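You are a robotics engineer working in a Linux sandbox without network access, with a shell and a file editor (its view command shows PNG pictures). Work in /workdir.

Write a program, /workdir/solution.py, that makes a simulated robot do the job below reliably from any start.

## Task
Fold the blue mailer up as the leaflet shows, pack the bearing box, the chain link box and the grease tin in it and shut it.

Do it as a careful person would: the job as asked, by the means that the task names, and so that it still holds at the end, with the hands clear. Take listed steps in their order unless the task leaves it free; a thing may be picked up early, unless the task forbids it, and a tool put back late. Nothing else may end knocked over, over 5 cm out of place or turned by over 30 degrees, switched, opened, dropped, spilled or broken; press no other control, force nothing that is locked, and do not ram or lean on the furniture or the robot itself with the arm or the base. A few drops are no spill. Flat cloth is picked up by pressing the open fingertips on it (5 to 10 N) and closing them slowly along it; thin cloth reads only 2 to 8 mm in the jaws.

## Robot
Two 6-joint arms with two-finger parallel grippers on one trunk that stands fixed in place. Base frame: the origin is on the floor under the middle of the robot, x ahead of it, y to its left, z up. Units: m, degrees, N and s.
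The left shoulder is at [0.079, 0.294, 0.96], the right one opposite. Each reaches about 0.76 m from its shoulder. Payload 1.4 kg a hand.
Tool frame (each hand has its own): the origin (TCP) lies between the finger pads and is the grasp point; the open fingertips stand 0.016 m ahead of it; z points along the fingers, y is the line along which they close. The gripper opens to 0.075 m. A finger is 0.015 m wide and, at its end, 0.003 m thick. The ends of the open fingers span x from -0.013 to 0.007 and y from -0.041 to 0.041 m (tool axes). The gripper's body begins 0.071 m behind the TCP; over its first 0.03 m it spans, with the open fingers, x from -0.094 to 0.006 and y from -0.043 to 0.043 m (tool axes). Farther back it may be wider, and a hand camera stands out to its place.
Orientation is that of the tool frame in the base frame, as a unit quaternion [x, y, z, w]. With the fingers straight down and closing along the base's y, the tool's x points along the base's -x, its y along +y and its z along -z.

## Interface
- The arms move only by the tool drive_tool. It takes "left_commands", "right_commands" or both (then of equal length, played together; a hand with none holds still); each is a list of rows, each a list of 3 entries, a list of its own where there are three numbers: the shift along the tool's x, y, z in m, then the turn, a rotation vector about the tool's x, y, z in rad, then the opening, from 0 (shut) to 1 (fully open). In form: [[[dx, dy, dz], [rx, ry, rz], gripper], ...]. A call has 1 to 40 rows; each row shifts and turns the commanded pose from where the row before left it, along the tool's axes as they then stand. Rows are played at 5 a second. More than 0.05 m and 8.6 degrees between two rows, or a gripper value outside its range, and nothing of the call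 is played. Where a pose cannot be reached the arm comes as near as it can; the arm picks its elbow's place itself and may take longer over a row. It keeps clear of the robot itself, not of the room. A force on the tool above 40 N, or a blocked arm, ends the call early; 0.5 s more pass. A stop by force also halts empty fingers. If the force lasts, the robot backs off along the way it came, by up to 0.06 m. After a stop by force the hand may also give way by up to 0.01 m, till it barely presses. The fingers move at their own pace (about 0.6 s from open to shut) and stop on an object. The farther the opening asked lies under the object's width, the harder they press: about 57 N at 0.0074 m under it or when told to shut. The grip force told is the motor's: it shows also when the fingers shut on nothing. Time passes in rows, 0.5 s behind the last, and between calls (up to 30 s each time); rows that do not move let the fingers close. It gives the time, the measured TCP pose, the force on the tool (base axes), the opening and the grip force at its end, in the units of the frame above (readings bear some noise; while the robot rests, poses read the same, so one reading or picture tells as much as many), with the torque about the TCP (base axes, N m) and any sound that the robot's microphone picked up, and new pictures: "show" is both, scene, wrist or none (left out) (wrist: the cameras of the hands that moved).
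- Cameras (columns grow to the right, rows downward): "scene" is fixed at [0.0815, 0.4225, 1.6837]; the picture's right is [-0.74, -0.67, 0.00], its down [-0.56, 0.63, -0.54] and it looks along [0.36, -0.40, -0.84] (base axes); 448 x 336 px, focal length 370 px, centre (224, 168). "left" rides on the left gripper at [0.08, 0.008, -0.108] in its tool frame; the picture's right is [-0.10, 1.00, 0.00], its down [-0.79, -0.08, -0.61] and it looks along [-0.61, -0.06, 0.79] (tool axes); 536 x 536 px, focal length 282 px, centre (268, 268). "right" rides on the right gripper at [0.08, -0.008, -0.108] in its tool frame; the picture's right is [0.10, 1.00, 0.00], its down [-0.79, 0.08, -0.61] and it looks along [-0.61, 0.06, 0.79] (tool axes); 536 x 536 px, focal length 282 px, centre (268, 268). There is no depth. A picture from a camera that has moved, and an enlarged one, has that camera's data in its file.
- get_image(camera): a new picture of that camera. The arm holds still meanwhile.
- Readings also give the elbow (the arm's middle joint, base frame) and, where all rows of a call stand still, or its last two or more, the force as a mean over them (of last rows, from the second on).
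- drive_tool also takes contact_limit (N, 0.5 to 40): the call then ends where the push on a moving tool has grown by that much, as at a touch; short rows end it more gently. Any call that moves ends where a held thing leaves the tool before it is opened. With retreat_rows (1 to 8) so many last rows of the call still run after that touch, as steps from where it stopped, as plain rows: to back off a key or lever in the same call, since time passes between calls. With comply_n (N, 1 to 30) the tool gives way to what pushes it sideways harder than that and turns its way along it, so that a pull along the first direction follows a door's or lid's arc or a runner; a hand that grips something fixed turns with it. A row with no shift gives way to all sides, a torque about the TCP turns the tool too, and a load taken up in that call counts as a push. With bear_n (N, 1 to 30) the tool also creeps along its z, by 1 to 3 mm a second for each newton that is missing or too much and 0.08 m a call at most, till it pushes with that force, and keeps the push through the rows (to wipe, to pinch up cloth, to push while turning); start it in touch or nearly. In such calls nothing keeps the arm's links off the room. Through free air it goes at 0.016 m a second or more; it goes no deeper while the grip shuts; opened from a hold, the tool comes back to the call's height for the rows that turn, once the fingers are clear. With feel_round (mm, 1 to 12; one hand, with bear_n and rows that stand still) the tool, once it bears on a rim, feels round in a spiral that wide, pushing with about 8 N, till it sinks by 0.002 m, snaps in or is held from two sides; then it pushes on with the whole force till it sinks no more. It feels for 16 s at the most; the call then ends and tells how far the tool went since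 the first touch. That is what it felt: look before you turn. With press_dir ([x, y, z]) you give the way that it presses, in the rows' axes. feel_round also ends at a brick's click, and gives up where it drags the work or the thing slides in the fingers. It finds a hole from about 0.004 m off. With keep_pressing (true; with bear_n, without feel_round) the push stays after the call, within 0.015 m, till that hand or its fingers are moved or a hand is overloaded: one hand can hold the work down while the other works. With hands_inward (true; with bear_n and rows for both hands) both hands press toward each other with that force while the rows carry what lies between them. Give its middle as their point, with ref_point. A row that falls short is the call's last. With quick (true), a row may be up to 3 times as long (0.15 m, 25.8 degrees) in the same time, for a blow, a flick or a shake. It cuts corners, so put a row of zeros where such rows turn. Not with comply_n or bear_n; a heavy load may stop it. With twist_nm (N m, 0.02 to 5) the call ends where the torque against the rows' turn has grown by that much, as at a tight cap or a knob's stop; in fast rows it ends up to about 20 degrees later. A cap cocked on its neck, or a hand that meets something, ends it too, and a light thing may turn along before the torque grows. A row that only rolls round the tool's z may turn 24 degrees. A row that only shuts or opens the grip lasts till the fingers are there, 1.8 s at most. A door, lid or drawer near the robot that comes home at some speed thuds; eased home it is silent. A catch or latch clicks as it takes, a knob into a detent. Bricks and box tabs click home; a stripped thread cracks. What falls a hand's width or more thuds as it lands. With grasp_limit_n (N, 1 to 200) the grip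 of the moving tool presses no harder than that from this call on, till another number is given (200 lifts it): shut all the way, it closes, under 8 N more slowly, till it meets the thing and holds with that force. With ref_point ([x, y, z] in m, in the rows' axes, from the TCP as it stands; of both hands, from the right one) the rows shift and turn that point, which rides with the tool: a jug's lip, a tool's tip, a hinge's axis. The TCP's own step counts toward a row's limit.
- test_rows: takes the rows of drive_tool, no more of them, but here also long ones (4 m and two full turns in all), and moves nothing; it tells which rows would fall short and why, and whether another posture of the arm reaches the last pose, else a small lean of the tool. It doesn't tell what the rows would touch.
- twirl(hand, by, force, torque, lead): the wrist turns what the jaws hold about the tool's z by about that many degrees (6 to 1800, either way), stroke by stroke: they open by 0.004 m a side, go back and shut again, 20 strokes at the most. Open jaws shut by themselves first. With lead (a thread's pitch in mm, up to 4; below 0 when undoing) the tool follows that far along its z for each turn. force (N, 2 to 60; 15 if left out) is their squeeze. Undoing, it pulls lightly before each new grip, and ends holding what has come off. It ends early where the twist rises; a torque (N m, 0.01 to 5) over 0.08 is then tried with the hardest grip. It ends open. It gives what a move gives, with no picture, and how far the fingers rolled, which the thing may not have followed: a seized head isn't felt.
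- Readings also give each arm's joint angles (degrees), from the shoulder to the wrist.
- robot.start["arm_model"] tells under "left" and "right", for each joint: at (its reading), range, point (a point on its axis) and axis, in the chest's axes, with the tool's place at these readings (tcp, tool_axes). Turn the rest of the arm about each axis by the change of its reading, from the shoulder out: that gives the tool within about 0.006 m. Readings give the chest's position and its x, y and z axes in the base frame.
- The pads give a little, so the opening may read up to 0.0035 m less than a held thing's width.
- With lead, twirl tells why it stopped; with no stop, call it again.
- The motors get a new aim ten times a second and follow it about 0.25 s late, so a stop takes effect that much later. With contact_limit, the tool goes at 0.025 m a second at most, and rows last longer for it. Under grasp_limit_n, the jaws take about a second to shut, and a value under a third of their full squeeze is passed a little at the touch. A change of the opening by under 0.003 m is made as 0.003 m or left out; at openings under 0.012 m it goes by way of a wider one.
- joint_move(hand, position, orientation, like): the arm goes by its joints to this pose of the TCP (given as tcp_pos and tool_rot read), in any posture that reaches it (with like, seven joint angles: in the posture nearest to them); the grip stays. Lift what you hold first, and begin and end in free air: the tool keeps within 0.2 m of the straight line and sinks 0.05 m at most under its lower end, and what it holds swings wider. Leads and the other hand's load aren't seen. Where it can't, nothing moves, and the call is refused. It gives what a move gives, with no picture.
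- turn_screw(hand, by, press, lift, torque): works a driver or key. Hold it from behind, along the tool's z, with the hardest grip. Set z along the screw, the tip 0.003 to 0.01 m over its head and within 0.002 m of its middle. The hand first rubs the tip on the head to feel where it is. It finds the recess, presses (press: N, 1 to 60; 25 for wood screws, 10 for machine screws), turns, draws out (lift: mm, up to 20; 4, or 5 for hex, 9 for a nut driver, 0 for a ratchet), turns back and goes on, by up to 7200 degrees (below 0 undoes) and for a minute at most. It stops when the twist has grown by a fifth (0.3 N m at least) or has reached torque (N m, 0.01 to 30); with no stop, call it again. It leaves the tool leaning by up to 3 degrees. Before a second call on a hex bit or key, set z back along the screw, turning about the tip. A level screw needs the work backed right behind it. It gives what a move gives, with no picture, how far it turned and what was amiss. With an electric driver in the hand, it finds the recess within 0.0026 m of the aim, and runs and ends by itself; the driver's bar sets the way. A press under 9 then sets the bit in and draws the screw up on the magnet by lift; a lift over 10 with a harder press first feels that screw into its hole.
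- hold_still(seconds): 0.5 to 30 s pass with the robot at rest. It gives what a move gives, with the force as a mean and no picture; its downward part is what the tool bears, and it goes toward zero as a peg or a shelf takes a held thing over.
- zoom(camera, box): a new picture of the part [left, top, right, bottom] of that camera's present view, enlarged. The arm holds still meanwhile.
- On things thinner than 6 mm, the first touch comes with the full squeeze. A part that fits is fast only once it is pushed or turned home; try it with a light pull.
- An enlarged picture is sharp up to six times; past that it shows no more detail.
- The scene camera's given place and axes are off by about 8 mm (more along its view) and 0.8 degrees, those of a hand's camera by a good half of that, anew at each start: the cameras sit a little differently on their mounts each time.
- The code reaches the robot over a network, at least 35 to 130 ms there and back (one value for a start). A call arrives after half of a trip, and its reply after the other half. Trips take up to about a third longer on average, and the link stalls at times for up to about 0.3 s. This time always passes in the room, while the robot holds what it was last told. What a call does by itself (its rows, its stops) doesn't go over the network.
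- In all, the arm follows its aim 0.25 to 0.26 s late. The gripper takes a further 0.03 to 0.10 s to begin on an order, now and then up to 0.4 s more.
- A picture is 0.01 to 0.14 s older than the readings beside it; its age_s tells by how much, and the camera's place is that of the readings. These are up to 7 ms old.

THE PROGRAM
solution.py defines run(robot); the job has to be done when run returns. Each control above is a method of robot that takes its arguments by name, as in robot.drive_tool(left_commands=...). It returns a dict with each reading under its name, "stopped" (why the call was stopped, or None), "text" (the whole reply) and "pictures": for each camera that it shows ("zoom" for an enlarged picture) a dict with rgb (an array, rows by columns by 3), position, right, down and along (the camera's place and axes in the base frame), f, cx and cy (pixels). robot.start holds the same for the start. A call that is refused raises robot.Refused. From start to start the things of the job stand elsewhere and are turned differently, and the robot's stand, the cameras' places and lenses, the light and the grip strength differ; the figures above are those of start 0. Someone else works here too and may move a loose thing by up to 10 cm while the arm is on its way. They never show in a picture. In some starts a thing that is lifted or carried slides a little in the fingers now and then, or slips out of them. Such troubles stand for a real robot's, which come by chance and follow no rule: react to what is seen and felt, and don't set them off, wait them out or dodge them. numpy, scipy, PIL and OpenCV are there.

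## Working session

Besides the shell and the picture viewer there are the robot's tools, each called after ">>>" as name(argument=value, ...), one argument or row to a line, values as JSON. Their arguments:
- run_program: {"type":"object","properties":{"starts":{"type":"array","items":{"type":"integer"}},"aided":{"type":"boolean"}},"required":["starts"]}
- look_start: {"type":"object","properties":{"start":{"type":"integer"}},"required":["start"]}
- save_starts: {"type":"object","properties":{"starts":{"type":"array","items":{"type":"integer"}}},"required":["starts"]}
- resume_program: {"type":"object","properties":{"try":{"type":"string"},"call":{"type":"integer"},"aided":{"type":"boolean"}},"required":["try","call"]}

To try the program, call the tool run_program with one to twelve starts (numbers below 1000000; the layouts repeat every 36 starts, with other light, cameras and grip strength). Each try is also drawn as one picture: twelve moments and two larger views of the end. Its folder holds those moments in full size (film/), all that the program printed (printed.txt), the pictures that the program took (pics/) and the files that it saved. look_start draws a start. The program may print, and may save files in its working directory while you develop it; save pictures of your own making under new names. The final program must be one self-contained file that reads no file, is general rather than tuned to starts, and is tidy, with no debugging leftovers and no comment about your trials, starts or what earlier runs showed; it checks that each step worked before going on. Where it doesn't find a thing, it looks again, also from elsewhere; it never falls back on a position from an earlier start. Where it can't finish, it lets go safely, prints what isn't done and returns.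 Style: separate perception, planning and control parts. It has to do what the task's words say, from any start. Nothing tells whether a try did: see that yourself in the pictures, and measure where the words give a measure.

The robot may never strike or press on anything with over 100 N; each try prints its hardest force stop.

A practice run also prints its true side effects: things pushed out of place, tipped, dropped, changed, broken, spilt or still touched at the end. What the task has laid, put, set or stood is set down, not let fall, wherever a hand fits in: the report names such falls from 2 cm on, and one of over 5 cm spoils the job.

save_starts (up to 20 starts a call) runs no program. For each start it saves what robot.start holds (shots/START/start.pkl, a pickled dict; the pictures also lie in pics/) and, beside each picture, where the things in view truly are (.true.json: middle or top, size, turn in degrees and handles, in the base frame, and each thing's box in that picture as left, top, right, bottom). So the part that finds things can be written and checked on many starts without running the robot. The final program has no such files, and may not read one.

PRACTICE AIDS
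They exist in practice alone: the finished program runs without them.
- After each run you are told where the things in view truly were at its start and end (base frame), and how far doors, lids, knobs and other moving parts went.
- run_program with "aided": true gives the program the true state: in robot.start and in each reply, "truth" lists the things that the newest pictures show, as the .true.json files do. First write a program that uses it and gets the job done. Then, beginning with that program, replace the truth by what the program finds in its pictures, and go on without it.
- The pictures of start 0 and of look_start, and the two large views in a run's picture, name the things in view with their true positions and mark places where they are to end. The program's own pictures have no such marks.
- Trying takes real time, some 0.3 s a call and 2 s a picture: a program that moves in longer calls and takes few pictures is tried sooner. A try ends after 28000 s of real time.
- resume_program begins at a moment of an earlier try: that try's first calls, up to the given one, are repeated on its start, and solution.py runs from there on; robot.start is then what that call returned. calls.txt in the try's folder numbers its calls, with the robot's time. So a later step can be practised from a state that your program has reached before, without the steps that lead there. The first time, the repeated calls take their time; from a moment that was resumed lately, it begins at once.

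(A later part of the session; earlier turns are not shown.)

```bash
cd /workdir; cat dev/e_plan.py
```

```text
# =============================================================================
# Planning: free space
# =============================================================================

class Step:
    """A true tool pose to pass, with the gap of the fingers (m), the force to exert (N)
    and the bends that the mailer should then have."""

    def __init__(self, pose, gap=None, force=(0, 0, 0), speed=None, bends=None):
        self.pose, self.gap, self.force = pose, gap, np.array(force, float)
        self.speed, self.bends, self.fits = speed, bends, True

    def moved(self, motion):
        return Step(motion @ self.pose, self.gap, motion.R @ self.force, self.speed, self.bends)


def _hand_spheres():
    """Spheres that fill the shut hand (x, y, z, radius), and how each moves with the gap."""
    spheres = []
    for height, thick, width in ((2, 3, 12), (8, 4, 18), (15, 5, 24), (24, 6.5, 32),
                                 (35, 10, 42), (49, 14, 56), (66, 21, 84)):
        for x in np.linspace(6 - thick / 2, 6 - width + thick / 2, int(np.ceil(width / max(thick, 7)))):
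            spheres += [(x, side * thick / 2, 16 - height, thick / 2, side / 2) for side in (1, -1)]
    spheres += [(x, y, -88, 19, 0) for x in (-77, -44, -11) for y in (-28, 0, 28)]
    spheres += [(-44, 0, -122, 34, 0), (-44, 0, -160, 34, 0),
                (88, 0, -116, 20, 0), (55, 0, -128, 10, 0), (20, 0, -138, 12, 0)]
    spheres = np.array(spheres, float)
    return spheres[:, :4] * MM, spheres[:, 4]


HAND_SPHERES, HAND_SLIDE = _hand_spheres()
FINGER_END = np.count_nonzero(HAND_SPHERES[:, 2] > -0.012)


def arm_spheres(model, q, gap):
    """Spheres round the hand and the arm, from the fingertips to the elbow."""
    return _spheres(model.tool(q), model.chain.forward(q)[1], gap)


def _spheres(tool, joints, gap):
    hand = tool @ (HAND_SPHERES[:, :3] + np.outer(HAND_SLIDE * gap, EY))
    _, shoulder, elbow, wrist, knuckle, _ = joints
    links = [np.r_[knuckle, 0.052], np.r_[(knuckle + wrist) / 2, 0.05], np.r_[(shoulder + elbow) / 2, 0.045]]
    links += [np.r_[wrist + (elbow - wrist) * k, 0.054] for k in (0, 0.25, 0.5, 0.75, 1)]
    return np.vstack([np.c_[hand, HAND_SPHERES[:, 3]], links])


def outside(*excess):
    return np.linalg.norm(np.maximum(excess, 0), axis=0)


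def body_clearance(chain, q, gap):
    """How far this command keeps off those that the robot refuses: near its shelf, shoulder or upper arm."""
    tool, joints, _ = chain.forward(q)
    spheres = _spheres(tool, joints, gap)[:len(HAND_SPHERES) + 2]
    centres, radii = spheres[:, :3], np.maximum(spheres[:, 3], 0.02 * (np.arange(len(spheres)) > FINGER_END))
    shelf = outside(centres[:, 0] - 0.16, centres[:, 2] - 0.85)
    shoulder = outside(np.linalg.norm(centres[:, :2] - joints[0, :2], axis=1), centres[:, 2] - 0.93) - 0.045
    upper = joints[2] - joints[1]
    nearest = joints[1] + np.outer(np.clip((centres - joints[1]) @ upper / (upper @ upper), 0, 1), upper)
    return (np.min([shelf, shoulder, np.linalg.norm(centres - nearest, axis=1) - 0.042], 0) - radii).min() - 0.008


class Room:
    """The bench, the walls, and on the right the tray, the leaflet behind it and the rack beside it.

    tray: where the spares were first seen, which tells how far off the leaflet and the rack must be;
    spares: the poses of those that are in the way."""

    def __init__(self, tray=(), spares=None):
        self.clutter, self.leaflet, self.rack, self.things = 0.025, 0.49, -0.58, None
        if len(tray) == len(SPARES):
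            self.clutter, self.leaflet = 0.004, max(0.49, max(x for x, _, _ in tray) + 0.055)
            self.rack = min(-0.41, min(y for _, y, _ in tray) - 0.14)
        if spares:
            self.things = cKDTree(np.vstack([pose @ spare.cloud for spare, pose in spares.items()]))

    def clearance(self, spheres):
        x, y, z, radius = spheres.T
        tray = outside(y, z - BENCH - self.clutter)
        if self.things:
            tray = np.minimum(tray, self.things.query(spheres[:, :3])[0] - 0.004)
        leaflet = outside(y - 0.07, 0.85 * (self.leaflet - x) + 0.52 * (z - BENCH), z - 1.02)
        rack = outside(y - self.rack, 0.36 - x)
        return np.min([z - BENCH, 0.72 - x, 0.64 - y, y + 0.58, tray, leaflet, rack], 0) - radius


ROOM = Room()


def sphere_distances(ours, theirs):
    if len(theirs) == 0:
        return np.full(len(ours), np.inf)
    between = np.linalg.norm(ours[:, None, :3] - theirs[:, :3], axis=2)
    return (between - theirs[:, 3]).min(1) - ours[:, 3]


class Space:
    """What an arm has to keep clear of: the room, card, and the other arm's spheres."""

    ARM_MARGIN = 0.018

    def __init__(self, cloud, other=NO_SPHERES, room=ROOM):
        self.tree, self.other, self.room = cKDTree(cloud), other, room

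    def clearance(self, spheres, touching=False):
        """The least distance to anything; when touching, the fingers' ends may meet card and bench."""
        card = self.tree.query(spheres[:, :3], distance_upper_bound=0.1)[0] - CARD / 2 - spheres[:, 3]
        room = self.room.clearance(spheres)
        if touching:
            card[:FINGER_END] = np.inf
            room[:FINGER_END] = 3 * room[:FINGER_END] + 0.012
        return min(card.min(), room.min(), self.arm_clearance(spheres))

    def arm_clearance(self, spheres):
        return sphere_distances(spheres, self.other).min() - self.ARM_MARGIN


def find_posture(model, pose, near=None):
    """Joint angles for a true tool pose, or None."""
    bearing = np.radians(heading(pose.p - model.chain.points[0])) * np.sign(model.chain.axes[0, 2])
    seeds = [np.r_[bearing, np.radians([35, 90, 55, 90, roll])] for roll in (-60, 60)]
    for seed in seeds if near is None else [near]:
        q, miss = model.solve(pose, seed)
        if miss < 5e-4 and body_clearance(model.chain, q, 0.03) > 0:
            return q
    return None


def posture_for(model, pose):
    q = find_posture(model, pose)
    if q is None:
        raise JobFailed(f"the arm cannot reach {np.round(pose.p, 3)}")
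    return q


def joint_margin(model, q):
    """Degrees to the nearest joint limit."""
    return np.degrees(min((q - model.chain.limits[:, 0]).min(), (model.chain.limits[:, 1] - q).min()))


def find_route(model, start, goal, gap, space, load=np.zeros((0, 3)), margin=0.015):
    """Postures that lead from start to goal through free space; load: points of a held thing, in the tool's frame."""
    def room_at(q):
        held = np.c_[model.tool(q) @ load, np.full(len(load), 0.006)]
        return min(space.clearance(np.vstack([held, arm_spheres(model, q, gap)])), body_clearance(model.chain, q, gap) + 0.005)

    leeway = [(q, min(margin, room_at(q) - 0.002)) for q in (start, goal)]

    def free(a, b):
        for k in np.linspace(0, 1, int(np.degrees(np.abs(b - a).max()) / 2) + 2)[1:]:
            q = a + (b - a) * k
            needed = min(least + 0.06 * np.abs(q - end).max() for end, least in leeway)
            if room_at(q) < min(margin, needed):
                return False
        return True

    def ways_out(q):
        pose, out = model.tool(q), [q]
        for shift in (-0.05 * pose.R[:, 2], 0.06 * EZ, -0.1 * pose.R[:, 2], 0.12 * EZ):
            backed = find_posture(model, pose.shifted(shift), q)
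            if backed is not None and free(q, backed):
                out.append(backed)
        return out

    if free(start, goal):
        return [goal]
    exits, entries = ways_out(start), ways_out(goal)
    pairs = [(a, b) for a in exits for b in entries]
    for a, b in sorted(pairs, key=lambda ab: np.abs(ab[0] - start).sum() + np.abs(ab[1] - goal).sum()):
        if free(a, b):
            return [a, b, goal]
    chance = np.random.default_rng(0)
    low, high = model.chain.limits.T
    for attempt in range(300):
        a, b = pairs[chance.integers(len(pairs))]
        via = a + (b - a) * chance.uniform(0, 1, 6) + chance.normal(0, 0.1 + attempt / 500, 6)
        via = np.clip(via - [0, chance.uniform(0, 0.6), 0, 0, 0, 0], low + 0.1, high - 0.1)
        if room_at(via) > margin and free(a, via) and free(via, b):
            return [a, via, b, goal]
    raise JobFailed("there is no free way for the arm")


class Stroke:
    """Steps for one hand, in named parts, checked for reach and room; it may touch the handled panels."""

    def __init__(self, handled=(), **parts):
        self.handled, self.parts, self.grips, self.clasps, self.design = handled, parts, {}, False, None
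        self.postures, self.spheres, self.merit = [], [], -np.inf

    def steps(self):
        return [step for part in self.parts.values() for step in part]

    def rate(self, model, space_at, to_beat=-np.inf):
        """The merit is the least of all margins, in mm of room or degrees of joint range."""
        q, gap, bends, merit = None, 0.0, {}, np.inf
        for step in self.steps():
            q = find_posture(model, step.pose, q) if step.fits else None
            if q is None:
                return
            gap, bends = gap if step.gap is None else step.gap, step.bends or bends
            spheres = arm_spheres(model, q, gap)
            space = space_at(bends, self.handled)
            room = space.clearance(spheres, touching=True)
            self.postures.append(q)
            self.spheres.append(spheres)
            command = q + model.chain.lead(q, step.force)
            if step.force.any():
                self.spheres.append(arm_spheres(model, command, gap))
                room = min(room, space.arm_clearance(self.spheres[-1]))
            merit = min(merit, room / MM + 6, body_clearance(model.chain, command, gap) / MM,
                        joint_margin(model, q), (np.degrees(q[2]) - 22) / 1.5)
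            if merit <= to_beat:
                return
        self.merit = merit

    def push(self):
        """The strongest level force."""
        return max((step.force for step in self.steps()), key=lambda force: np.linalg.norm(force[:2]))

    def swept(self):
        """Spheres round all the room that the arm takes on its way."""
        spheres = np.vstack(self.spheres)
        return spheres[np.unique(np.round(spheres / 0.004), axis=0, return_index=True)[1]]


def spaces(mailer, others=NO_SPHERES):
    """Gives the Space for any bends of this mailer."""
    space = cache(lambda bends, handled: Space(mailer.bent(dict(bends)).cloud(handled), others))
    return lambda bends, handled: space(tuple(bends.items()), handled)


def spaces_beside(mailer, work):
    """Gives the Space that another hand's stroke, and the card that it moves, leave free."""
    shapes = [mailer.bent(dict(bends)) for bends in {tuple((step.bends or {}).items()) for step in work.steps()}]
    space = cache(lambda handled: Space(np.vstack([shape.cloud(handled) for shape in [mailer, *shapes]]), work.swept()))
    return lambda bends, handled: space(handled)


def drawn_up(design, mailer):
    """A design makes a stroke for a mailer; the stroke keeps its design."""
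    stroke = design(mailer)
    stroke.design = design
    return stroke


def choose_stroke(model, mailer, designs, space_at, enough=12.0):
    """Of these ways to do a thing, the first with enough margin, or else the one with the most; None if none works."""
    best = None
    for design in designs:
        stroke = drawn_up(design, mailer)
        stroke.rate(model, space_at, best.merit if best else 0.0)
        if stroke.merit > (best.merit if best else 0.0):
            best = stroke
            if best.merit >= enough:
                break
    return best


def choose_from_groups(model, mailer, groups, space_at):
    """The best stroke of the first group that has one with some margin, or else of all; None if none works.

    A group is a list of designs, or a function that makes one."""
    strokes = []
    for group in groups:
        stroke = choose_stroke(model, mailer, group(model, mailer, space_at) if callable(group) else group, space_at)
        if stroke and stroke.merit > 4:
            return stroke
        strokes += [stroke] if stroke else []
    return max(strokes, key=lambda stroke: stroke.merit, default=None)
```

```bash
cd /workdir; cat dev/e_strokes.py
```

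```text
# =============================================================================
# Planning: what the hands do
# =============================================================================

TIP = np.array([0, 0, 0.016])
SHOULDERS = {"left": np.array([0.06, 0.3, 0.96]), "right": np.array([0.06, -0.3, 0.96])}
PARKED = np.radians([-35, 0, 95, 80, 90, 0])
BENCH_FRONT = 0.34


def bench_place(x, y, yaw):
    return Pose([x, y, BENCH + CARD], turn(EZ, yaw))


# Where the mailer has to stand for the arms to reach each of its parts.
WALL_PLACES = {"back": bench_place(0.375, 0.23, 14), "front": bench_place(0.42, 0.232, -5)}
EAR_PLACES = dict.fromkeys([("back", 1), ("front", 1), ("front", -1)], bench_place(0.365, 0.235, 4)) | {
    ("back", -1): bench_place(0.41, 0.222, -26)}
SIDE_PLACE = bench_place(0.372, 0.232, -3)


def places_around(place):
    changes = [(0, 0, 0), (1, 0, 0), (-1, 0, 0), (0, 1, 0), (0, -1, 0), (0, 0, 1), (0, 0, -1), *product((1, -1), repeat=3)]
    return [Pose(place.p + [0.015 * x, 0.015 * y, 0], turn(EZ, 7 * yaw) @ place.R) for x, y, yaw in changes]


def at(R, point, tool_point=TIP):
    """The tool pose that has this point of the tool at that place."""
    return Pose(np.asarray(point) - R @ tool_point, R)


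def leaning(hand, point, lean, swing=0.0, roll=0.0):
    """Fingers down, rolled, then leant away from the shoulder or, by swing, to a side of that."""
    return turn(EZ, heading(point - SHOULDERS[hand]) + swing) @ turn(EY, -lean) @ turn(EZ, roll) @ DOWN


def any_attitude(hand, point, chance):
    ahead, aside, roll = chance.uniform([-15, -35, -100], [55, 35, 100])
    swing = heading([ahead, aside])
    return leaning(hand, point, np.hypot(ahead, aside), swing, roll - swing)


def leading_corner(R, way=-EZ):
    """The point of the shut fingertips that, going this way, meets a face first."""
    return TIP + np.clip(8 * way @ R, -1, 1) * [0.0055, 0.0028, 0]


def survey_postures(model, hand, blank, count, chance):
    """Postures that look at the flat blank and together tell most about the arm's errors."""
    postures = []
    for _ in range(3000):
        point = blank.p + chance.uniform([-0.15, -0.2, 0.07], [0.12, 0.15, 0.18])
        R = any_attitude(hand, point, chance)
        camera, sight = Pose(point, R) @ model.mount.p, R @ unit([-0.33, 0, 0.9])
        if sight[2] > -0.65 or camera[2] < 0.86 or camera[0] < 0.24 or point[0] < 0.28 or point[1] < -0.03:
            continue
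        if np.linalg.norm(camera + sight * (blank.p[2] - camera[2]) / sight[2] - blank @ [0.03, 0, 0]) > 0.11:
            continue
        q, miss = model.solve(Pose(point, R), model.chain.home, margin=np.radians(8))
        if miss < 1e-4 and min(ROOM.clearance(arm_spheres(model, q, FULL_GAP)).min(), body_clearance(model.chain, q, FULL_GAP)) > 0.025:
            postures.append(q)
            if len(postures) == 50:
                break
    weights = np.diag([2000] * 3 + [300] * 3)
    lessons = [weights @ model.camera_jacobian(q, np.zeros(6)) * ArmModel.SPREAD for q in postures]
    known, chosen = np.eye(30), []
    for _ in range(min(count, len(postures))):
        k = int(np.argmax([np.linalg.slogdet(known + lesson.T @ lesson)[1] for lesson in lessons]))
        known += lessons[k].T @ lessons[k]
        lessons.pop(k)
        chosen.append(postures.pop(k))
    return sorted(chosen, key=lambda q: q[5])


def viewing_posture(model, view, hand, mailer, names, space, chance):
    """A posture from which this hand's camera tells most about the mailer's place and these creases."""
    target = np.mean([mailer.panels[name] @ PANELS[name].outline.mean(0) for name in [*names, "floor"]], 0)
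    options = []
    for _ in range(300):
        R = any_attitude(hand, target, chance)
        camera = target - R @ unit([-0.6, 0, 0.8]) * chance.uniform(0.2, 0.33)
        q = find_posture(model, at(R, camera, model.mount.p))
        if q is None or joint_margin(model, q) < 5:
            continue
        spheres = arm_spheres(model, q, 0.0)
        if space.clearance(spheres) < 0.02:
            continue
        there = view.taken_from(model.camera(q), np.vstack([spheres, space.other]))
        edges = EdgeSet(there, there.pose, mailer)
        rates = pixel_rates(mailer, names, edges.owners, edges.points, edges.slope) * np.r_[0.1, 0.1, [1] * (len(names) + 1)]
        options.append((np.trace(np.linalg.inv(rates.T @ rates + 10 * np.eye(len(names) + 3))), len(options), q))
        if len(options) == 14:
            break
    return min(options)[2] if options else None


def bracing(push, lift):
    return np.r_[-0.8 * push[:2], lift]


def drag_steps(pose, spot, force, start, goal):
    path = np.array([start.toward(goal, k) @ spot for k in np.linspace(0, 1, 7)])
    return [Step(pose.shifted(b - path[0]), force=force * (0.6 * (b - a) / (np.linalg.norm(b - a) + 2e-4) - EZ))
            for a, b in zip(path, path[1:])]


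def drag_spots(hand, mailer):
    """Flat parts of the mailer, in mm, on which this hand may press to slide it."""
    side = 1 if hand == "left" else -1
    if mailer.angles["back"] < 20:
        spots = [(20, 125), (0, 125), (40, 125), (0, 70)]
    else:
        spots = [(0, 185), (20, 185), (38, 185), (30, 150)]
    return [(x, side * y) for x, y in spots]


def press_stroke(hand, spot, attitude, mailer, force, gap=0.0, push=None, goal=None):
    """The fingertips press on a flat part of the mailer, to bear a push or to drag it to a goal."""
    point = mailer.pose @ spot
    R = leaning(hand, point, *attitude)
    down = at(R, point, leading_corner(R))
    parts = {"approach": [Step(down.shifted(0.05 * EZ), gap=gap), Step(down.shifted(0.008 * EZ))],
             "press": [Step(down, speed=0.02), Step(down, force=-force / 2 * EZ), Step(down, force=-force * EZ)]}
    if push is not None:
        parts["brace"] = [Step(down, force=bracing(push, -force))]
    if goal is not None:
        parts["drag"] = drag_steps(down, spot, force, mailer.pose, goal)
    parts["approach"][0].fits = goal is None and point[0] > BENCH_FRONT or goal is not None and (goal @ spot)[0] > BENCH_FRONT
    return Stroke(**parts)


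def press_designs(hand, spots, gap=0.0, **more):
    """With a gap, both fingertips have to touch, so the hand is not rolled."""
    attitudes = [(lean, swing, 0) for lean in (0, 15, 28, 40, 50) for swing in (0, -25, 25, -50, 50, -80, 80)]
    if not gap:
        attitudes += [(lean, swing, roll) for lean, swing, _ in attitudes if lean for roll in (-45, 45, -90, 90)]
    attitudes.sort(key=lambda a: a[0] + abs(a[1]) / 4 + abs(a[1] + a[2]) / 6)
    return [partial(press_stroke, hand, np.r_[spot, 0] * MM, attitude, gap=gap, **more)
            for spot in spots for attitude in attitudes]


def press_holds(hand, spots):
    """Ways to hold the mailer down by one of these spots: open fingers resist turning better than shut ones."""
    return lambda push: [press_designs(hand, spots, gap, force=14, push=push) for gap in (0.06, 0.0)]


class Swing:
    """Polar coordinates about a crease, at some distance along it."""

    def __init__(self, mailer, name, along=0.0):
        hinge, self.axis = mailer.crease(name)
        self.up = mailer.panels[PANELS[name].parent].R[:, 2]
        self.out = np.cross(self.up, self.axis)
        self.centre = hinge + along * self.axis

    def radial(self, angle):
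        return np.cos(np.radians(angle)) * self.out + np.sin(np.radians(angle)) * self.up

    def point(self, angle, radius, ahead=0.0):
        return self.centre + radius * self.radial(angle) + ahead * self.radial(angle + 90)


def pusher(way, lean, tilt, flip):
    """Orientation of shut fingers that push along a level way with their flat side, and
    their foremost corner. They point ahead by tilt, and sideways, off the robot, by lean."""
    side = np.cross(EZ, way)
    side *= np.sign(side @ [1, 0.3, 0])
    z = unit(side * np.sin(np.radians(lean)) - EZ * np.cos(np.radians(lean)) + way * np.tan(np.radians(tilt)))
    x = np.cross(way, z)
    R = tool_axes(z, x * np.sign(x @ side) * flip)
    return R, np.array([leading_corner(R)[0], 0.003 * np.sign(R[:, 1] @ way), TIP[2]])


def rest_angle(overbend):
    return 0.57 * (overbend - 10)


def spring_moment(name, angle, rest):
    """What it takes, in N m, to hold a flap at this angle that would rest at that one."""
    length = np.ptp(PANELS[name].outline @ PANELS[name].axis)
    return length * np.clip((angle - rest) / (10 + 0.75 * max(rest, 0)), 0, 1)


def lift_stroke(name, along, length, path, lean, flip, mailer):
    """Takes a flap up off the bench by friction, the fingers pushing on its edge as they rise,
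    and tips it over along a path of bends."""
    way = -Swing(mailer, name, along).out

    def slope(bends):
        return sum(bends.get(crease, 0) for crease in lineage(name))

    def step(shape, beyond, under, force=0.0, down=0.0, **more):
        R, corner = pusher(way, lean, np.interp(slope(shape), (20, 55), (-4, 10)), flip)
        swing = Swing(mailer.bent(shape), name, along)
        radial = swing.radial(shape[name])
        point = swing.point(shape[name], length + beyond) - under * (radial if radial @ way > 0 else EZ)
        return Step(at(R, point, corner), force=-force * radial - down * EZ, **more)

    def rising(bends):
        angle = slope(bends)
        under, force = np.interp(angle, (50, 80), (0.0015, 0.011)), np.interp(angle, (40, 75), (6, 0))
        return step(bends, -0.004, under, force, speed=0.008 + min(angle, 90) / 1800, bends=bends)

    flat, rest = {name: 0}, {crease: rest_angle(top) for crease, top in path[-1].items()}
    back = [{crease: top + k * (rest[crease] - top) for crease, top in path[-1].items()} for k in (0.25, 0.5, 0.75, 1)]
    clear = step(rest | {name: rest[name] - 10}, 0.014, 0, bends=rest)
    return Stroke(
        handled=tuple(panel for crease in path[-1] for panel in carried_by(crease)),
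        approach=[step(flat, 0.005, -0.04, gap=0.0), step(flat, 0.005, -0.006)],
        touch=[step(flat, 0.005, 0.002, speed=0.015)] + [step(flat, 0.005, 0.0025, down=4)] * 3
        + [step(flat, -0.004, 0.0025, 9, down=3, speed=0.01)] * 2 + [step(flat, -0.004, 0.0025, 7.5, down=1.5)] * 2,
        work=[step(flat, -0.004, 0.0015, 7, speed=0.002)] + [rising({name: a}) for a in range(3, 43, 3)]
        + [rising(bends) for bends in path],
        leave=[step(bends, -0.004, 0.008, bends=bends) for bends in back] + [clear, Step(clear.pose.shifted(0.025 * EZ))])


def ear_lifts(wall):
    ear = sided("ear_" + wall, 1)
    return [partial(lift_stroke, ear, -0.005 if wall == "back" else 0.005, 0.0525,
                    [{ear: angle} for angle in range(48, 112, 7)], 0, flip) for flip in (-1, 1)]


def curled(side, outer, roll):
    """The bends of a side wall whose inner half is rolled over by this angle."""
    return {sided("outer", side): outer, sided("inner", side): roll / 2}


def side_lifts(side):
    path = [curled(side, 0, roll) for roll in range(48, 105, 7)]
    return [partial(lift_stroke, sided("inner", side), 0.0, 0.0608, path, lean, flip)
            for lean in (0, 10, 18) for flip in (1, -1)]


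def side_panels(side):
    return tuple(sided(name, side) for name in ("outer", "top", "inner", "ear_front", "ear_back"))


def raise_side_stroke(side, along, lean, flip, mailer):
    """Shut fingers get behind the lifted inner wall and raise the outer wall by it."""
    outer, inner = sided("outer", side), sided("inner", side)
    wall = Swing(mailer, outer, side * along)

    def step(angle, roll, behind=0.0, force=0.0):
        bends, direction = curled(side, angle, roll), angle + roll
        R, corner = pusher(-wall.out, lean, 22, flip)
        edge = Swing(mailer.bent(bends), inner, side * along).point(roll / 2, 0.0608, -CARD / 2)
        face = max(direction, 83)
        point = edge - 0.025 * wall.radial(face) - behind * wall.radial(face + 90)
        return Step(at(R, point, corner), force=force * wall.radial(direction + 90), bends=bends)

    now, rolled = mailer.angles[outer], 2 * mailer.angles[inner]
    roll, rest = max(rolled + 12, 56), max(rolled, 32)
    start, clear = step(now, rolled, 0.012), step(46, rest, 0.015)
    return Stroke(
        handled=side_panels(side),
        approach=[Step(start.pose.shifted(0.04 * EZ), gap=0.0), start],
        work=[step(now, r, force=1) for r in np.linspace(rolled, roll, 3)]
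        + [step(angle, roll, force=1.5) for angle in np.linspace(now, 92, 10)[1:]],
        leave=[step(92 - 46 * k, roll + k * (rest - roll)) for k in np.linspace(0.2, 1, 5)]
        + [clear, Step(clear.pose.shifted(0.04 * EZ))])


def roll_stroke(side, along, lean, flip, mailer):
    """Astride the half raised side, one finger backs the outer wall while the other rolls the
    inner one over the ears and down; then the two pinch its tabs home."""
    outer, inner = sided("outer", side), sided("inner", side)
    wall = Swing(mailer, outer, side * along)

    def astride(angle, roll, radius, tilt, gap, behind=0.0, **more):
        """The outer fingertip is behind the outer wall, at this radius."""
        R, corner = pusher(-wall.out, lean, tilt, flip)
        corner[1] = -np.sign(corner[1]) * gap / 2
        return Step(at(R, wall.point(angle, radius, -CARD / 2 - behind), corner), gap=gap,
                    bends=curled(side, angle, roll), **more)

    def sweeping(angle, roll, behind=0.0, **more):
        """The inner fingertip is on the back of the inner wall; the hand opens as the wall rises."""
        tilt, gap, reach = (np.interp(angle, (45, 75, 90), values)
                            for values in ((22, 36, 44), (0.02, 0.046, 0.046), (0.036, 0.032, 0.028)))
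        R, corner = pusher(-wall.out, lean, tilt, flip)
        corner[1] = np.sign(corner[1]) * (gap / 2 + 0.002)
        bends = curled(side, angle, roll)
        point = Swing(mailer.bent(bends), inner, side * along).point(roll / 2, reach, -CARD / 2 - behind)
        return Step(at(R, point, corner), gap=gap, bends=bends, **more)

    now, rolled = mailer.angles[outer], 2 * mailer.angles[inner]
    roll, start = max(rolled, 62), sweeping(now, rolled, 0.014)
    sweep = [sweeping(now, (rolled + roll) / 2)] + [sweeping(angle, roll, force=-1.5 * wall.out)
                                                    for angle in np.linspace(now, 90, 7)]
    rolling = [astride(90, max(roll, r), radius * MM, tilt, gap * MM, force=-2 * EZ, speed=0.02)
               for r, radius, tilt, gap in ((75, 50, 35, 44), (90, 48, 25, 41), (115, 45, 10, 37),
                                            (135, 36, 3, 36), (150, 20, 0, 37))]
    pinched, ironed = (astride(90, 180, radius, 0, 0.01) for radius in (0.02, 0.01))
    stroke = Stroke(
        handled=side_panels(side),
        approach=[Step(start.pose.shifted(0.02 * (wall.out + EZ)), gap=start.gap), start],
        sweep=sweep + rolling[:2], work=rolling[2:],
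        pinch=[pinched] + [Step(pinched.pose, gap=0.0)] * 15,
        ease=[Step(pinched.pose)] * 6,
        iron=[Step(pinched.pose, force=-force * EZ) for force in (5, 10, 15)]
        + [Step(ironed.pose, force=-18 * EZ, speed=0.008)] * 2,
        relax=[Step(ironed.pose, force=-force * EZ) for force in (12, 6, 2)],
        leave=[Step(ironed.pose, gap=gap * MM) for gap in (13, 13, 13, 18, 24, 30, 30)]
        + [Step(ironed.pose.shifted(0.075 * EZ), bends=ironed.bends)])
    stroke.grips = {"pinch": 50, "ease": 14, "iron": 14, "relax": 14}
    return stroke


def side_designs(stroke, side):
    return [partial(stroke, side, along, lean, flip)
            for along in (-0.01, -0.018) for lean in (26, 32, 20, 38) for flip in (-1, 1)]


UPRIGHT = 87.5


def brace_stroke(side, out, lean, flip, mailer):
    """The open fingertips press on the top edges of two folded ears, so far out from the walls,
    and draw them together, which holds the front and the back wall upright."""
    ears = [sided("ear_front", side), sided("ear_back", side)]
    goal = {"front": UPRIGHT + 1, "back": UPRIGHT + 1} | dict.fromkeys(ears, 90)
    height = np.interp(out, (0.0271, 0.0525), (0.1152, 0.101))

    def step(share, force=0.0, **more):
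        bends = {name: mailer.angles[name] + share * (angle - mailer.angles[name]) for name, angle in goal.items()}
        front, back = (mailer.bent(bends).panels[ear] @ [x, side * (0.0899 + out), -CARD / 2]
                       for ear, x in zip(ears, (-height, height)))
        y = flip * unit(back - front)
        z = mailer.pose.R @ turn(EX, -side * lean) @ -EZ
        R = tool_axes(z - y * (z @ y), np.cross(y, z))
        gap = np.linalg.norm(back - front) - 0.006
        overhang = side * (mailer.pose.inverse() @ ((front + back) / 2))[1] - 0.0895
        inward = force * max(overhang, 0) / 0.055 + share
        step = Step(at(R, (front + back) / 2), gap=gap, bends=bends,
                    force=mailer.pose.R @ [0, -side * inward, -force], **more)
        step.fits = gap < FULL_GAP
        return step

    start = step(0)
    return Stroke(
        handled=tuple(ears),
        approach=[Step(start.pose.shifted(0.035 * EZ), gap=start.gap), Step(start.pose.shifted(0.008 * EZ))],
        press=[step(0, speed=0.015), step(0, 4), step(0, 8), step(0, 10)],
        work=[step(share, 10 + 4 * share) for share in np.linspace(0, 1, 9)[1:]])


def brace_designs(side):
    return [partial(brace_stroke, side, out, lean, flip)
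            for out in (0.034, 0.038, 0.042) for lean in (18, 24) for flip in (-1, 1)]


def carry_stroke(wall, slant, flip, path, mailer):
    """Pinches the wall's left ear and turns the wall by it, there and back to where it will rest.

    path: the ear's angle for some angles of the wall, from the lowest to the highest."""
    ear, outward = sided("ear_" + wall, 1), 1 if wall == "back" else -1
    now, ear_now, top = mailer.angles[wall], mailer.angles[ear], path[-1][0]
    spot = np.array([outward * (HALF_DEPTH + 0.034 + slant * 0.00022), 0.128, -CARD / 2])
    grip = Pose(spot, tool_axes(turn(EZ, -outward * slant) @ -EY, flip * outward * EX))

    def held(angle, ear_angle=None, **more):
        bends = {wall: angle, ear: np.interp(angle, *zip(*path)) if ear_angle is None else ear_angle}
        return Step(mailer.bent(bends).panels[ear] @ grip, bends=bends, **more)

    def bearing(angle):
        return held(angle, force=-np.interp(angle, (100, 160), (2, 5)) * EZ)

    def off(step, distance):
        return step.pose.shifted(distance * mailer.bent(step.bends).panels[ear].R[:, 1])

    lowest = np.clip(path[0][0], now, now + 10)
    rest = np.clip(rest_angle(top), lowest, 88)
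    first, start, last = held(lowest), held(now, ear_now), held(rest)
    start.pose.R = first.pose.R
    gap = 0.018 + 0.0007 * (abs(first.bends[ear] - ear_now) + lowest - now)
    angles = np.linspace(lowest, top, 2 + int(top - lowest) // 8)[1:]
    ears = [ear for _, ear in path]
    ear_rest = np.clip(max(ear_now, rest_angle(max(ears))), None, min(ears) + 30)
    return Stroke(
        handled=(ear,),
        approach=[Step(off(start, 0.052), gap=gap), Step(off(start, 0.038))],
        grasp=[Step(start.pose), Step(first.pose, gap=0.006, bends=first.bends), Step(first.pose, gap=0.0)],
        work=[bearing(a) for a in angles],
        back=[bearing(a) for a in angles[-2::-1] if a > rest + 3] + [last],
        release=[Step(last.pose, gap=0.024)] * 3,
        leave=[Step(off(last, 0.015) @ Pose(-0.03 * EZ), bends={wall: rest, ear: ear_rest})])


def carry_plans(wall):
    """Groups of ways to turn a wall by its ear, those that take it farthest first, with how far."""
    def group(slants, flip, paths):
        return paths[0][-1][0], [partial(carry_stroke, wall, slant, flip, path) for path in paths for slant in slants]

    if wall == "front":
        return [group((41, 37, 45), 1, [((0, ear), (60, 28), (85, 0), (105, -18), (120, -25)) for ear in (35, 48)])]
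    over = ((75, 25), (90, 8), (110, -12), (130, -25), (165, -33))
    return [group((39, 42, 36, 46), 1, [((low, ear), *over) for low in (46, 52) for ear in (32, 38, 26)]),
            group((36, 32, 28), -1, [((30, ear), (60, 65), (top, 60)) for top in (95, 88) for ear in (60, 70, 80)]),
            group((0, -5, -10), -1, [((0, ear), (20, 80), (top, 80)) for top in (62, 55) for ear in (50, 60, 70)])]


def tip_over_stroke(name, along, length, top, tilt, flip, mailer):
    """Gets behind the edge of a flap that stands off the bench, and pushes it over."""
    swing, now = Swing(mailer, name, along), mailer.angles[name]
    R, corner = pusher(-swing.out, 0, tilt, flip)
    rest = rest_angle(top)

    def step(angle, beyond=0.0, force=0.0, bend=None):
        under_edge = swing.point(min(angle, 90), length) + beyond * swing.out - 0.013 * EZ
        point = under_edge if angle < 90 else swing.point(angle, length - 0.013, -CARD / 2)
        return Step(at(R, point, corner), force=force * swing.radial(angle + 90), bends={name: bend or angle})

    first, clear = step(now, 0.014), step(min(rest, 90) - 18, 0.006, bend=rest)
    return Stroke(
        approach=[Step(first.pose.shifted(0.04 * EZ), gap=0.0), first],
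        work=[step(a, force=a / 60) for a in np.linspace(now, top, 2 + int(top - now) // 9)],
        leave=[step(a, bend=max(a, rest)) for a in np.linspace(top, min(rest, 90) - 10, 8)[1:]]
        + [clear, Step(clear.pose.shifted(0.035 * EZ))])


def tip_over_plans(wall):
    return [[partial(tip_over_stroke, wall, along, 0.0626, 168, tilt, flip) for tilt in (8, 16) for flip in (1, -1)]
            for along in (-0.03, 0.02)]


def push_stroke(name, along, radius, top, lever, first, last, mailer):
    """Pushes a flap round with the fingertips, and lets it spring back.

    lever: no part of the fingers may touch it nearer to its crease than this;
    first and last: the tool's orientations at the two ends of the push, in the mailer's frame."""
    swing, now = Swing(mailer, name, along), mailer.angles[name]
    rest = max(now, rest_angle(top))
    extent = (PANELS[name].outline - PANELS[name].hinge) @ PANELS[name].axis - along

    def step(angle, behind=0.0, force=0.0):
        R = mailer.pose.R @ Pose(R=first).toward(Pose(R=last), np.clip((angle - now) / (top - now), 0, 1)).R
        way = swing.radial(angle + 90)
        step = Step(at(R, swing.point(angle, radius, -CARD / 2 - behind), leading_corner(R, way)),
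                    force=force * way, bends={name: angle if force or behind > 0.01 else max(angle, rest)})
        centres, radii = step.pose @ HAND_SPHERES[:, :3] - swing.centre, HAND_SPHERES[:, 3]
        out, height = centres @ swing.radial(angle), centres @ swing.axis
        facing = (out > 0) & (out < radius + 0.012) & (height > extent.min() - radii / 2) & (height < extent.max() + radii / 2)
        allowed = np.where(out < lever, 0.0, 0.004) - behind / 2
        step.fits = not np.any(facing & (centres @ way + radii + CARD / 2 > allowed))
        return step

    start, clear = step(now, 0.013), step(rest - 5, 0.008)
    return Stroke(
        handled=(name,),
        approach=[Step(start.pose @ Pose(-0.055 * EZ), gap=0.0), start],
        work=[step(a, force=0.3 + 0.85 * spring_moment(name, a, now) / radius) for a in np.linspace(now, top, 2 + int(top - now) // 12)],
        leave=[step(a) for a in np.linspace(top, rest, 6)[1:]] + [clear, Step(clear.pose @ Pose(-0.06 * EZ))])


ATTITUDES = [turn(EZ, bearing) @ turn(EY, -lean) @ turn(EZ, roll) @ DOWN
             for lean, bearings in ((0, 1), (15, 6), (30, 12), (42, 16), (54, 18))
             for bearing in np.arange(bearings) * 360 / bearings for roll in range(0, 360, 30)]


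def steered_designs(design, model, mailer, space_at):
    """Fills in the two orientations of a design: pairs, near to each other, that suit its two ends."""
    firsts, lasts = [], []
    for R in ATTITUDES:
        stroke = design(R, R, mailer)
        work = stroke.parts["work"]
        for suited, steps in ((firsts, [work[0], *stroke.parts["approach"]]), (lasts, work[-1:])):
            end = Stroke(stroke.handled, end=steps)
            end.rate(model, space_at, 3.0)
            if end.merit > 3.0:
                suited.append((min(end.merit, 16), R, end.postures[0]))
    pairs = sorted(product(firsts, lasts), key=lambda pair: (
        6 * np.abs(pair[0][2] - pair[1][2]).sum() - min(pair[0][0], pair[1][0])))
    return [partial(design, first[1], last[1]) for first, last in pairs[:80]]


def seat_stroke(side, along, lean, flip, mailer):
    """The shut fingertips press on the top of the rolled side wall, which sends its tabs home."""
    wall = Swing(mailer, sided("outer", side), side * along)
    R, corner = pusher(-wall.out, lean, 0, flip)
    top = at(R, wall.point(90, 0.0645, 0.004), corner * [1, 0, 1])
    return Stroke(
        handled=side_panels(side),
        approach=[Step(top.shifted(0.03 * EZ), gap=0.0), Step(top.shifted(0.008 * EZ))],
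        work=[Step(top, speed=0.02)] + [Step(top, force=-force * EZ) for force in (4, 8, 12, 16, 20, 20, 20)],
        leave=[Step(top, force=-10 * EZ), Step(top), Step(top.shifted(0.035 * EZ))])


def slide_steps(pose, start, goal):
    """The steps of a hand that holds the mailer and slides it from start to goal."""
    return [Step(start.toward(goal, k) @ start.inverse() @ pose, force=-2 * EZ) for k in np.linspace(0, 1, 6)[1:]]


def clasp_stroke(name, along, lean, flip, mailer, force, push=None, goal=None):
    """The jaws take the front wall or a finished side wall, to bear a push or to slide the mailer to a goal."""
    wall = Swing(mailer, name, along)
    R, corner = pusher(-wall.out, lean, 0, flip)
    pose = at(R, wall.point(90, 0.036, 0.0033 * (name != "front")), corner * [1, 0, 1])
    parts = {"approach": [Step(pose.shifted(0.045 * EZ), gap=0.032), Step(pose)],
             "press": [Step(pose, gap=0.0)] * 9 + [Step(pose, force=-force * k * EZ) for k in (0.5, 1)]}
    if push is not None:
        parts["brace"] = [Step(pose, force=bracing(push, -force))]
    if goal is not None:
        parts["slide"] = slide_steps(pose, mailer.pose, goal)
    stroke = Stroke(("front",) if name == "front" else side_panels(int(np.sign(PANELS[name].hinge[1]))), **parts)
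    stroke.grips, stroke.clasps = {"press": 12}, True
    return stroke


def side_clasps(side, push=None, **more):
    return [[partial(clasp_stroke, sided("outer", side), side * along, lean, flip, push=push, **more)
             for along in (-0.01, -0.022) for lean in (26, 34, 18, 42) for flip in (-1, 1)]]


def front_clasps(side, push=None, **more):
    return [[partial(clasp_stroke, "front", side * along, -side * lean, flip, push=push, **more)
             for along in (0.035, 0.05) for lean in (15, 25, 5, 35) for flip in (-1, 1)]]


def seat_designs(side):
    return [partial(seat_stroke, side, along, lean, flip) for along in (0, -0.015) for lean in (26, 18, 34) for flip in (-1, 1)]
```

```bash
cd /workdir; cat dev/f_ctl.py
```

```text
# =============================================================================
# Control
# =============================================================================

ROW_TIME = 0.2


class Arm:
    """One arm's state, and the rows that make its soft joints follow a path.

    hold: the stroke by which it holds the mailer; astray: the robot's command may differ from the one kept here."""

    def __init__(self, start, hand):
        self.hand, self.model = hand, ArmModel(start, hand)
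        self.chain = self.model.chain
        self.q = joint_reading(start, hand)
        self.aim, self.command = self.q.copy(), self.q.copy()
        self.way, self.force = np.zeros(6), np.zeros(3)
        self.gap = min(FULL_GAP, start[hand + "_finger_gap"])
        self.trim = np.zeros((2, 6))
        self.hold, self.astray = None, False

    def pose(self):
        return self.model.tool(self.q, self.way)

    def goal(self):
        return self.model.tool(self.aim, self.way)

    def camera(self):
        return self.model.camera(self.q + self.model.give(self.q, self.force), self.way)

    def spheres(self):
        """The room that the arm takes, both where it is and where it is told to be."""
        return np.vstack([arm_spheres(self.model, q, self.gap) for q in (self.aim, self.command)])

    def lag(self):
        """How far each joint trails its command, for the way it last went."""
        load = np.abs(self.chain.weight_torque(self.aim))
        friction = np.radians([0.33, 0.4, 0.7, 0.5, 0.6, 0.6] + load * [0, 0.09, 0.02, 0.7, 0.7, 0])
        forward = (1 + self.way) / 2
        return self.way * friction + forward * self.trim[1] + (1 - forward) * self.trim[0]

    def learn_lag(self):
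        """Takes most of what the resting arm is short of its aim into the lag."""
        self.trim += (0.5 + 0.25 * np.array([-self.way, self.way])) * np.clip(self.aim - self.q, -0.012, 0.012)

    def row_counts(self, steps, speed):
        counts, pose = [], self.goal()
        for step in steps:
            distance, angle = pose.gap(step.pose)
            pace, pose = (step.speed or speed) * ROW_TIME, step.pose
            counts.append(int(max(1, np.ceil(max(distance / pace, angle / min(7.0, pace * 400)) - 0.02))))
        return counts

    def track(self, steps, speed, counts=None):
        """Joint aims, gaps and forces, one for each row, along straight lines through the steps."""
        out, q, pose, gap, force = [], self.aim, self.goal(), self.gap, self.force
        for step, count in zip(steps, self.row_counts(steps, speed) if counts is None else counts):
            new_gap = gap if step.gap is None else step.gap
            for k in np.arange(1, count + 1) / count:
                q, miss = self.model.solve(pose.toward(step.pose, k), q, self.way, margin=np.radians(1.5))
                if miss > 0.002:
                    raise JobFailed(f"the {self.hand} arm cannot reach {np.round(step.pose.p, 3)}")
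                out.append((q, gap + k * (new_gap - gap), force + k * (step.force - force)))
            pose, gap, force = step.pose, new_gap, step.force
        return out

    def joint_track(self, postures, gap=None):
        out, q = [], self.aim
        for posture in postures:
            travel = self.chain.forward(q)[0].gap(self.chain.forward(posture)[0])[0]
            count = int(max(1, np.ceil(max(np.degrees(np.abs(posture - q)).max() / 7, travel / 0.035))))
            out += [(q + (posture - q) * k / count, self.gap if gap is None else gap, np.zeros(3))
                    for k in range(1, count + 1)]
            q = posture
        return out

    def advance(self, aim, gap, force):
        """The command that brings the joints to this aim against their friction."""
        change = aim - self.aim
        self.way = np.where(np.abs(change) > np.radians(0.04), np.sign(change),
                            np.clip(self.way + change / np.radians(0.04), -1, 1))
        self.aim, self.gap, self.force = aim, gap, force
        self.trim *= np.exp(-np.abs(change).max())
        return self.clamp(aim + self.lag() + self.chain.lead(aim, force))

    def clamp(self, q):
        return np.clip(q, self.chain.limits[:, 0] + 0.004, self.chain.limits[:, 1] - 0.004)

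    def rows_needed(self, start, command):
        distance, angle = self.chain.forward(start)[0].gap(self.chain.forward(command)[0])
        return int(max(1, np.ceil(max(distance / 0.046, angle / 8.2))))

    def rows(self, start, command, gap, count):
        first, last = self.chain.forward(start)[0], self.chain.forward(command)[0]
        poses = [first.toward(last, k / count) for k in range(count + 1)]
        changes = [before.inverse() @ pose for before, pose in zip(poses, poses[1:])]
        return [[change.p.tolist(), log_rot(change.R).tolist(), float(np.clip(gap / FULL_GAP, 0, 1))]
                for change in changes]

    def start_afresh(self, command):
        self.aim, self.command = self.q.copy(), command.copy()
        self.way, self.force, self.hold = np.zeros(6), np.zeros(3), None


class Body:
    """Both arms and the cameras, behind the robot's calls."""

    def __init__(self, robot):
        self.robot, self.reply = robot, robot.start
        self.arms = {hand: Arm(robot.start, hand) for hand in HANDS}
        self.clicks = 0

    def _call(self, control, **arguments):
        try:
            self.reply = getattr(self.robot, control)(**arguments)
        except self.robot.Refused as refusal:
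            raise JobFailed(str(refusal)) from refusal
        self.clicks += str(self.reply.get("heard")).count("click")
        for hand, arm in self.arms.items():
            if hand + "_joint angles" in self.reply:
                arm.q = joint_reading(self.reply, hand)
        return self.reply

    def _play(self, frames, **options):
        """Plays frames, each a joint command and a gap for every moving hand, in as few calls as may be."""
        while frames:
            rows, ends = {hand: [] for hand in frames[0]}, []
            for frame in frames:
                count = max(self.arms[hand].rows_needed(self.arms[hand].command, frame[hand][0]) for hand in frame)
                if ends and ends[-1] + count > 40:
                    break
                for hand, (command, gap) in frame.items():
                    rows[hand] += self.arms[hand].rows(self.arms[hand].command, command, gap, count)
                    self.arms[hand].command = command
                ends.append(len(rows[hand]))
            reply = self._call("drive_tool", **{hand + "_commands": r for hand, r in rows.items()}, **options)
            if "left the tool" in (reply["stopped"] or ""):
                for hand in rows:
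                    self.arms[hand].command, self.arms[hand].astray = self.arms[hand].q.copy(), True
                row = int(re.search(r"row (\d+)", reply["stopped"])[1])
                frames = frames[min(len(frames) - 1, np.searchsorted(ends, row)):]
            elif reply["stopped"] or "out of reach" in reply["text"]:
                raise JobFailed(reply["stopped"] or re.search(r".*out of reach.*", reply["text"])[0])
            else:
                frames = frames[len(ends):]

    def follow(self, tracks, rest=1, **options):
        """Plays the arms' tracks together; the shorter one holds still at its end."""
        count = max(len(track) for track in tracks.values()) + rest
        commands = {hand: [(self.arms[hand].advance(*point), point[1]) for point in track] for hand, track in tracks.items()}
        self._play([{hand: c[min(k, len(c) - 1)] for hand, c in commands.items()} for k in range(count)], **options)

    def move(self, hand, steps, speed=0.04, **options):
        """One hand goes through its steps; if the other holds the work down, it leans against the push."""
        tracks, holder = {hand: self.arms[hand].track(steps, speed)}, self.arms[other(hand)]
        if holder.hold and (any(force[:2].any() for _, _, force in tracks[hand]) or holder.force[:2].any()):
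            tracks[holder.hand] = [(holder.aim, holder.gap, bracing(force, holder.force[2]))
                                   for _, _, force in tracks[hand]]
        self.follow(tracks, **options)

    def move_both(self, steps, speed=0.04, **options):
        """Both hands go through their steps, keeping pace with each other."""
        counts = np.max([self.arms[hand].row_counts(steps[hand], speed) for hand in HANDS], 0)
        self.follow({hand: self.arms[hand].track(steps[hand], speed, counts) for hand in HANDS}, **options)

    def settle(self, hand, within=0.003):
        """Nudges the joints that have stuck well short of their aim or slid past it."""
        arm = self.arms[hand]
        for _ in range(2):
            arm.learn_lag()
            if arm.pose().gap(arm.goal())[0] < within:
                break
            error = arm.aim - arm.q
            arm.way = np.where(error * arm.way > 0, np.sign(error), 0.6 * np.sign(error) * (np.abs(error) > 0.003))
            self.follow({hand: [(arm.aim, arm.gap, arm.force)]}, rest=2)

    def resync(self, hand):
        """Gives a free arm an absolute command, so that later rows start from a known pose."""
        arm, pose = self.arms[hand], pose_reading(self.reply, hand).shifted(0.004 * EZ)
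        self._call("joint_move", hand=hand, position=pose.p.tolist(), orientation=self.reply[hand + "_tool_rot"],
                   like=self.reply[hand + "_joint angles"])
        arm.start_afresh(arm.chain.inverse(pose, arm.q)[0])
        arm.astray = False

    def withdraw(self, hand, back, up, release):
        """From wherever a stroke was cut short, opens by so much, and draws the fingers back and up."""
        arm = self.arms[hand]
        if release:
            arm.gap = min(FULL_GAP, self.gap(hand) + release * (self.gap(hand) > 0.001))
        rising = pose_reading(self.reply, hand).R.T @ EZ
        shifts = [np.zeros(3)] * 5 + [-back / 8 * EZ] * 8 + [up / 6 * rising] * 6 + [np.zeros(3)] * 2
        arm.hold, arm.astray = None, True
        self._call("drive_tool", **{hand + "_commands": [[s.tolist(), [0, 0, 0], arm.gap / FULL_GAP] for s in shifts]})

    def gap(self, hand):
        return self.reply[hand + "_finger_gap"]

    def look(self, camera):
        picture = self.robot.get_image(camera=camera)["pictures"][camera]
        blockers = np.vstack([arm_spheres(arm.model, arm.q, arm.gap) for arm in self.arms.values()])
        if camera not in HANDS:
            return View(picture, blockers=blockers)
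        return View(picture, self.arms[camera].camera(), blockers, 8 if self.arms[camera].force.any() else 1)
```

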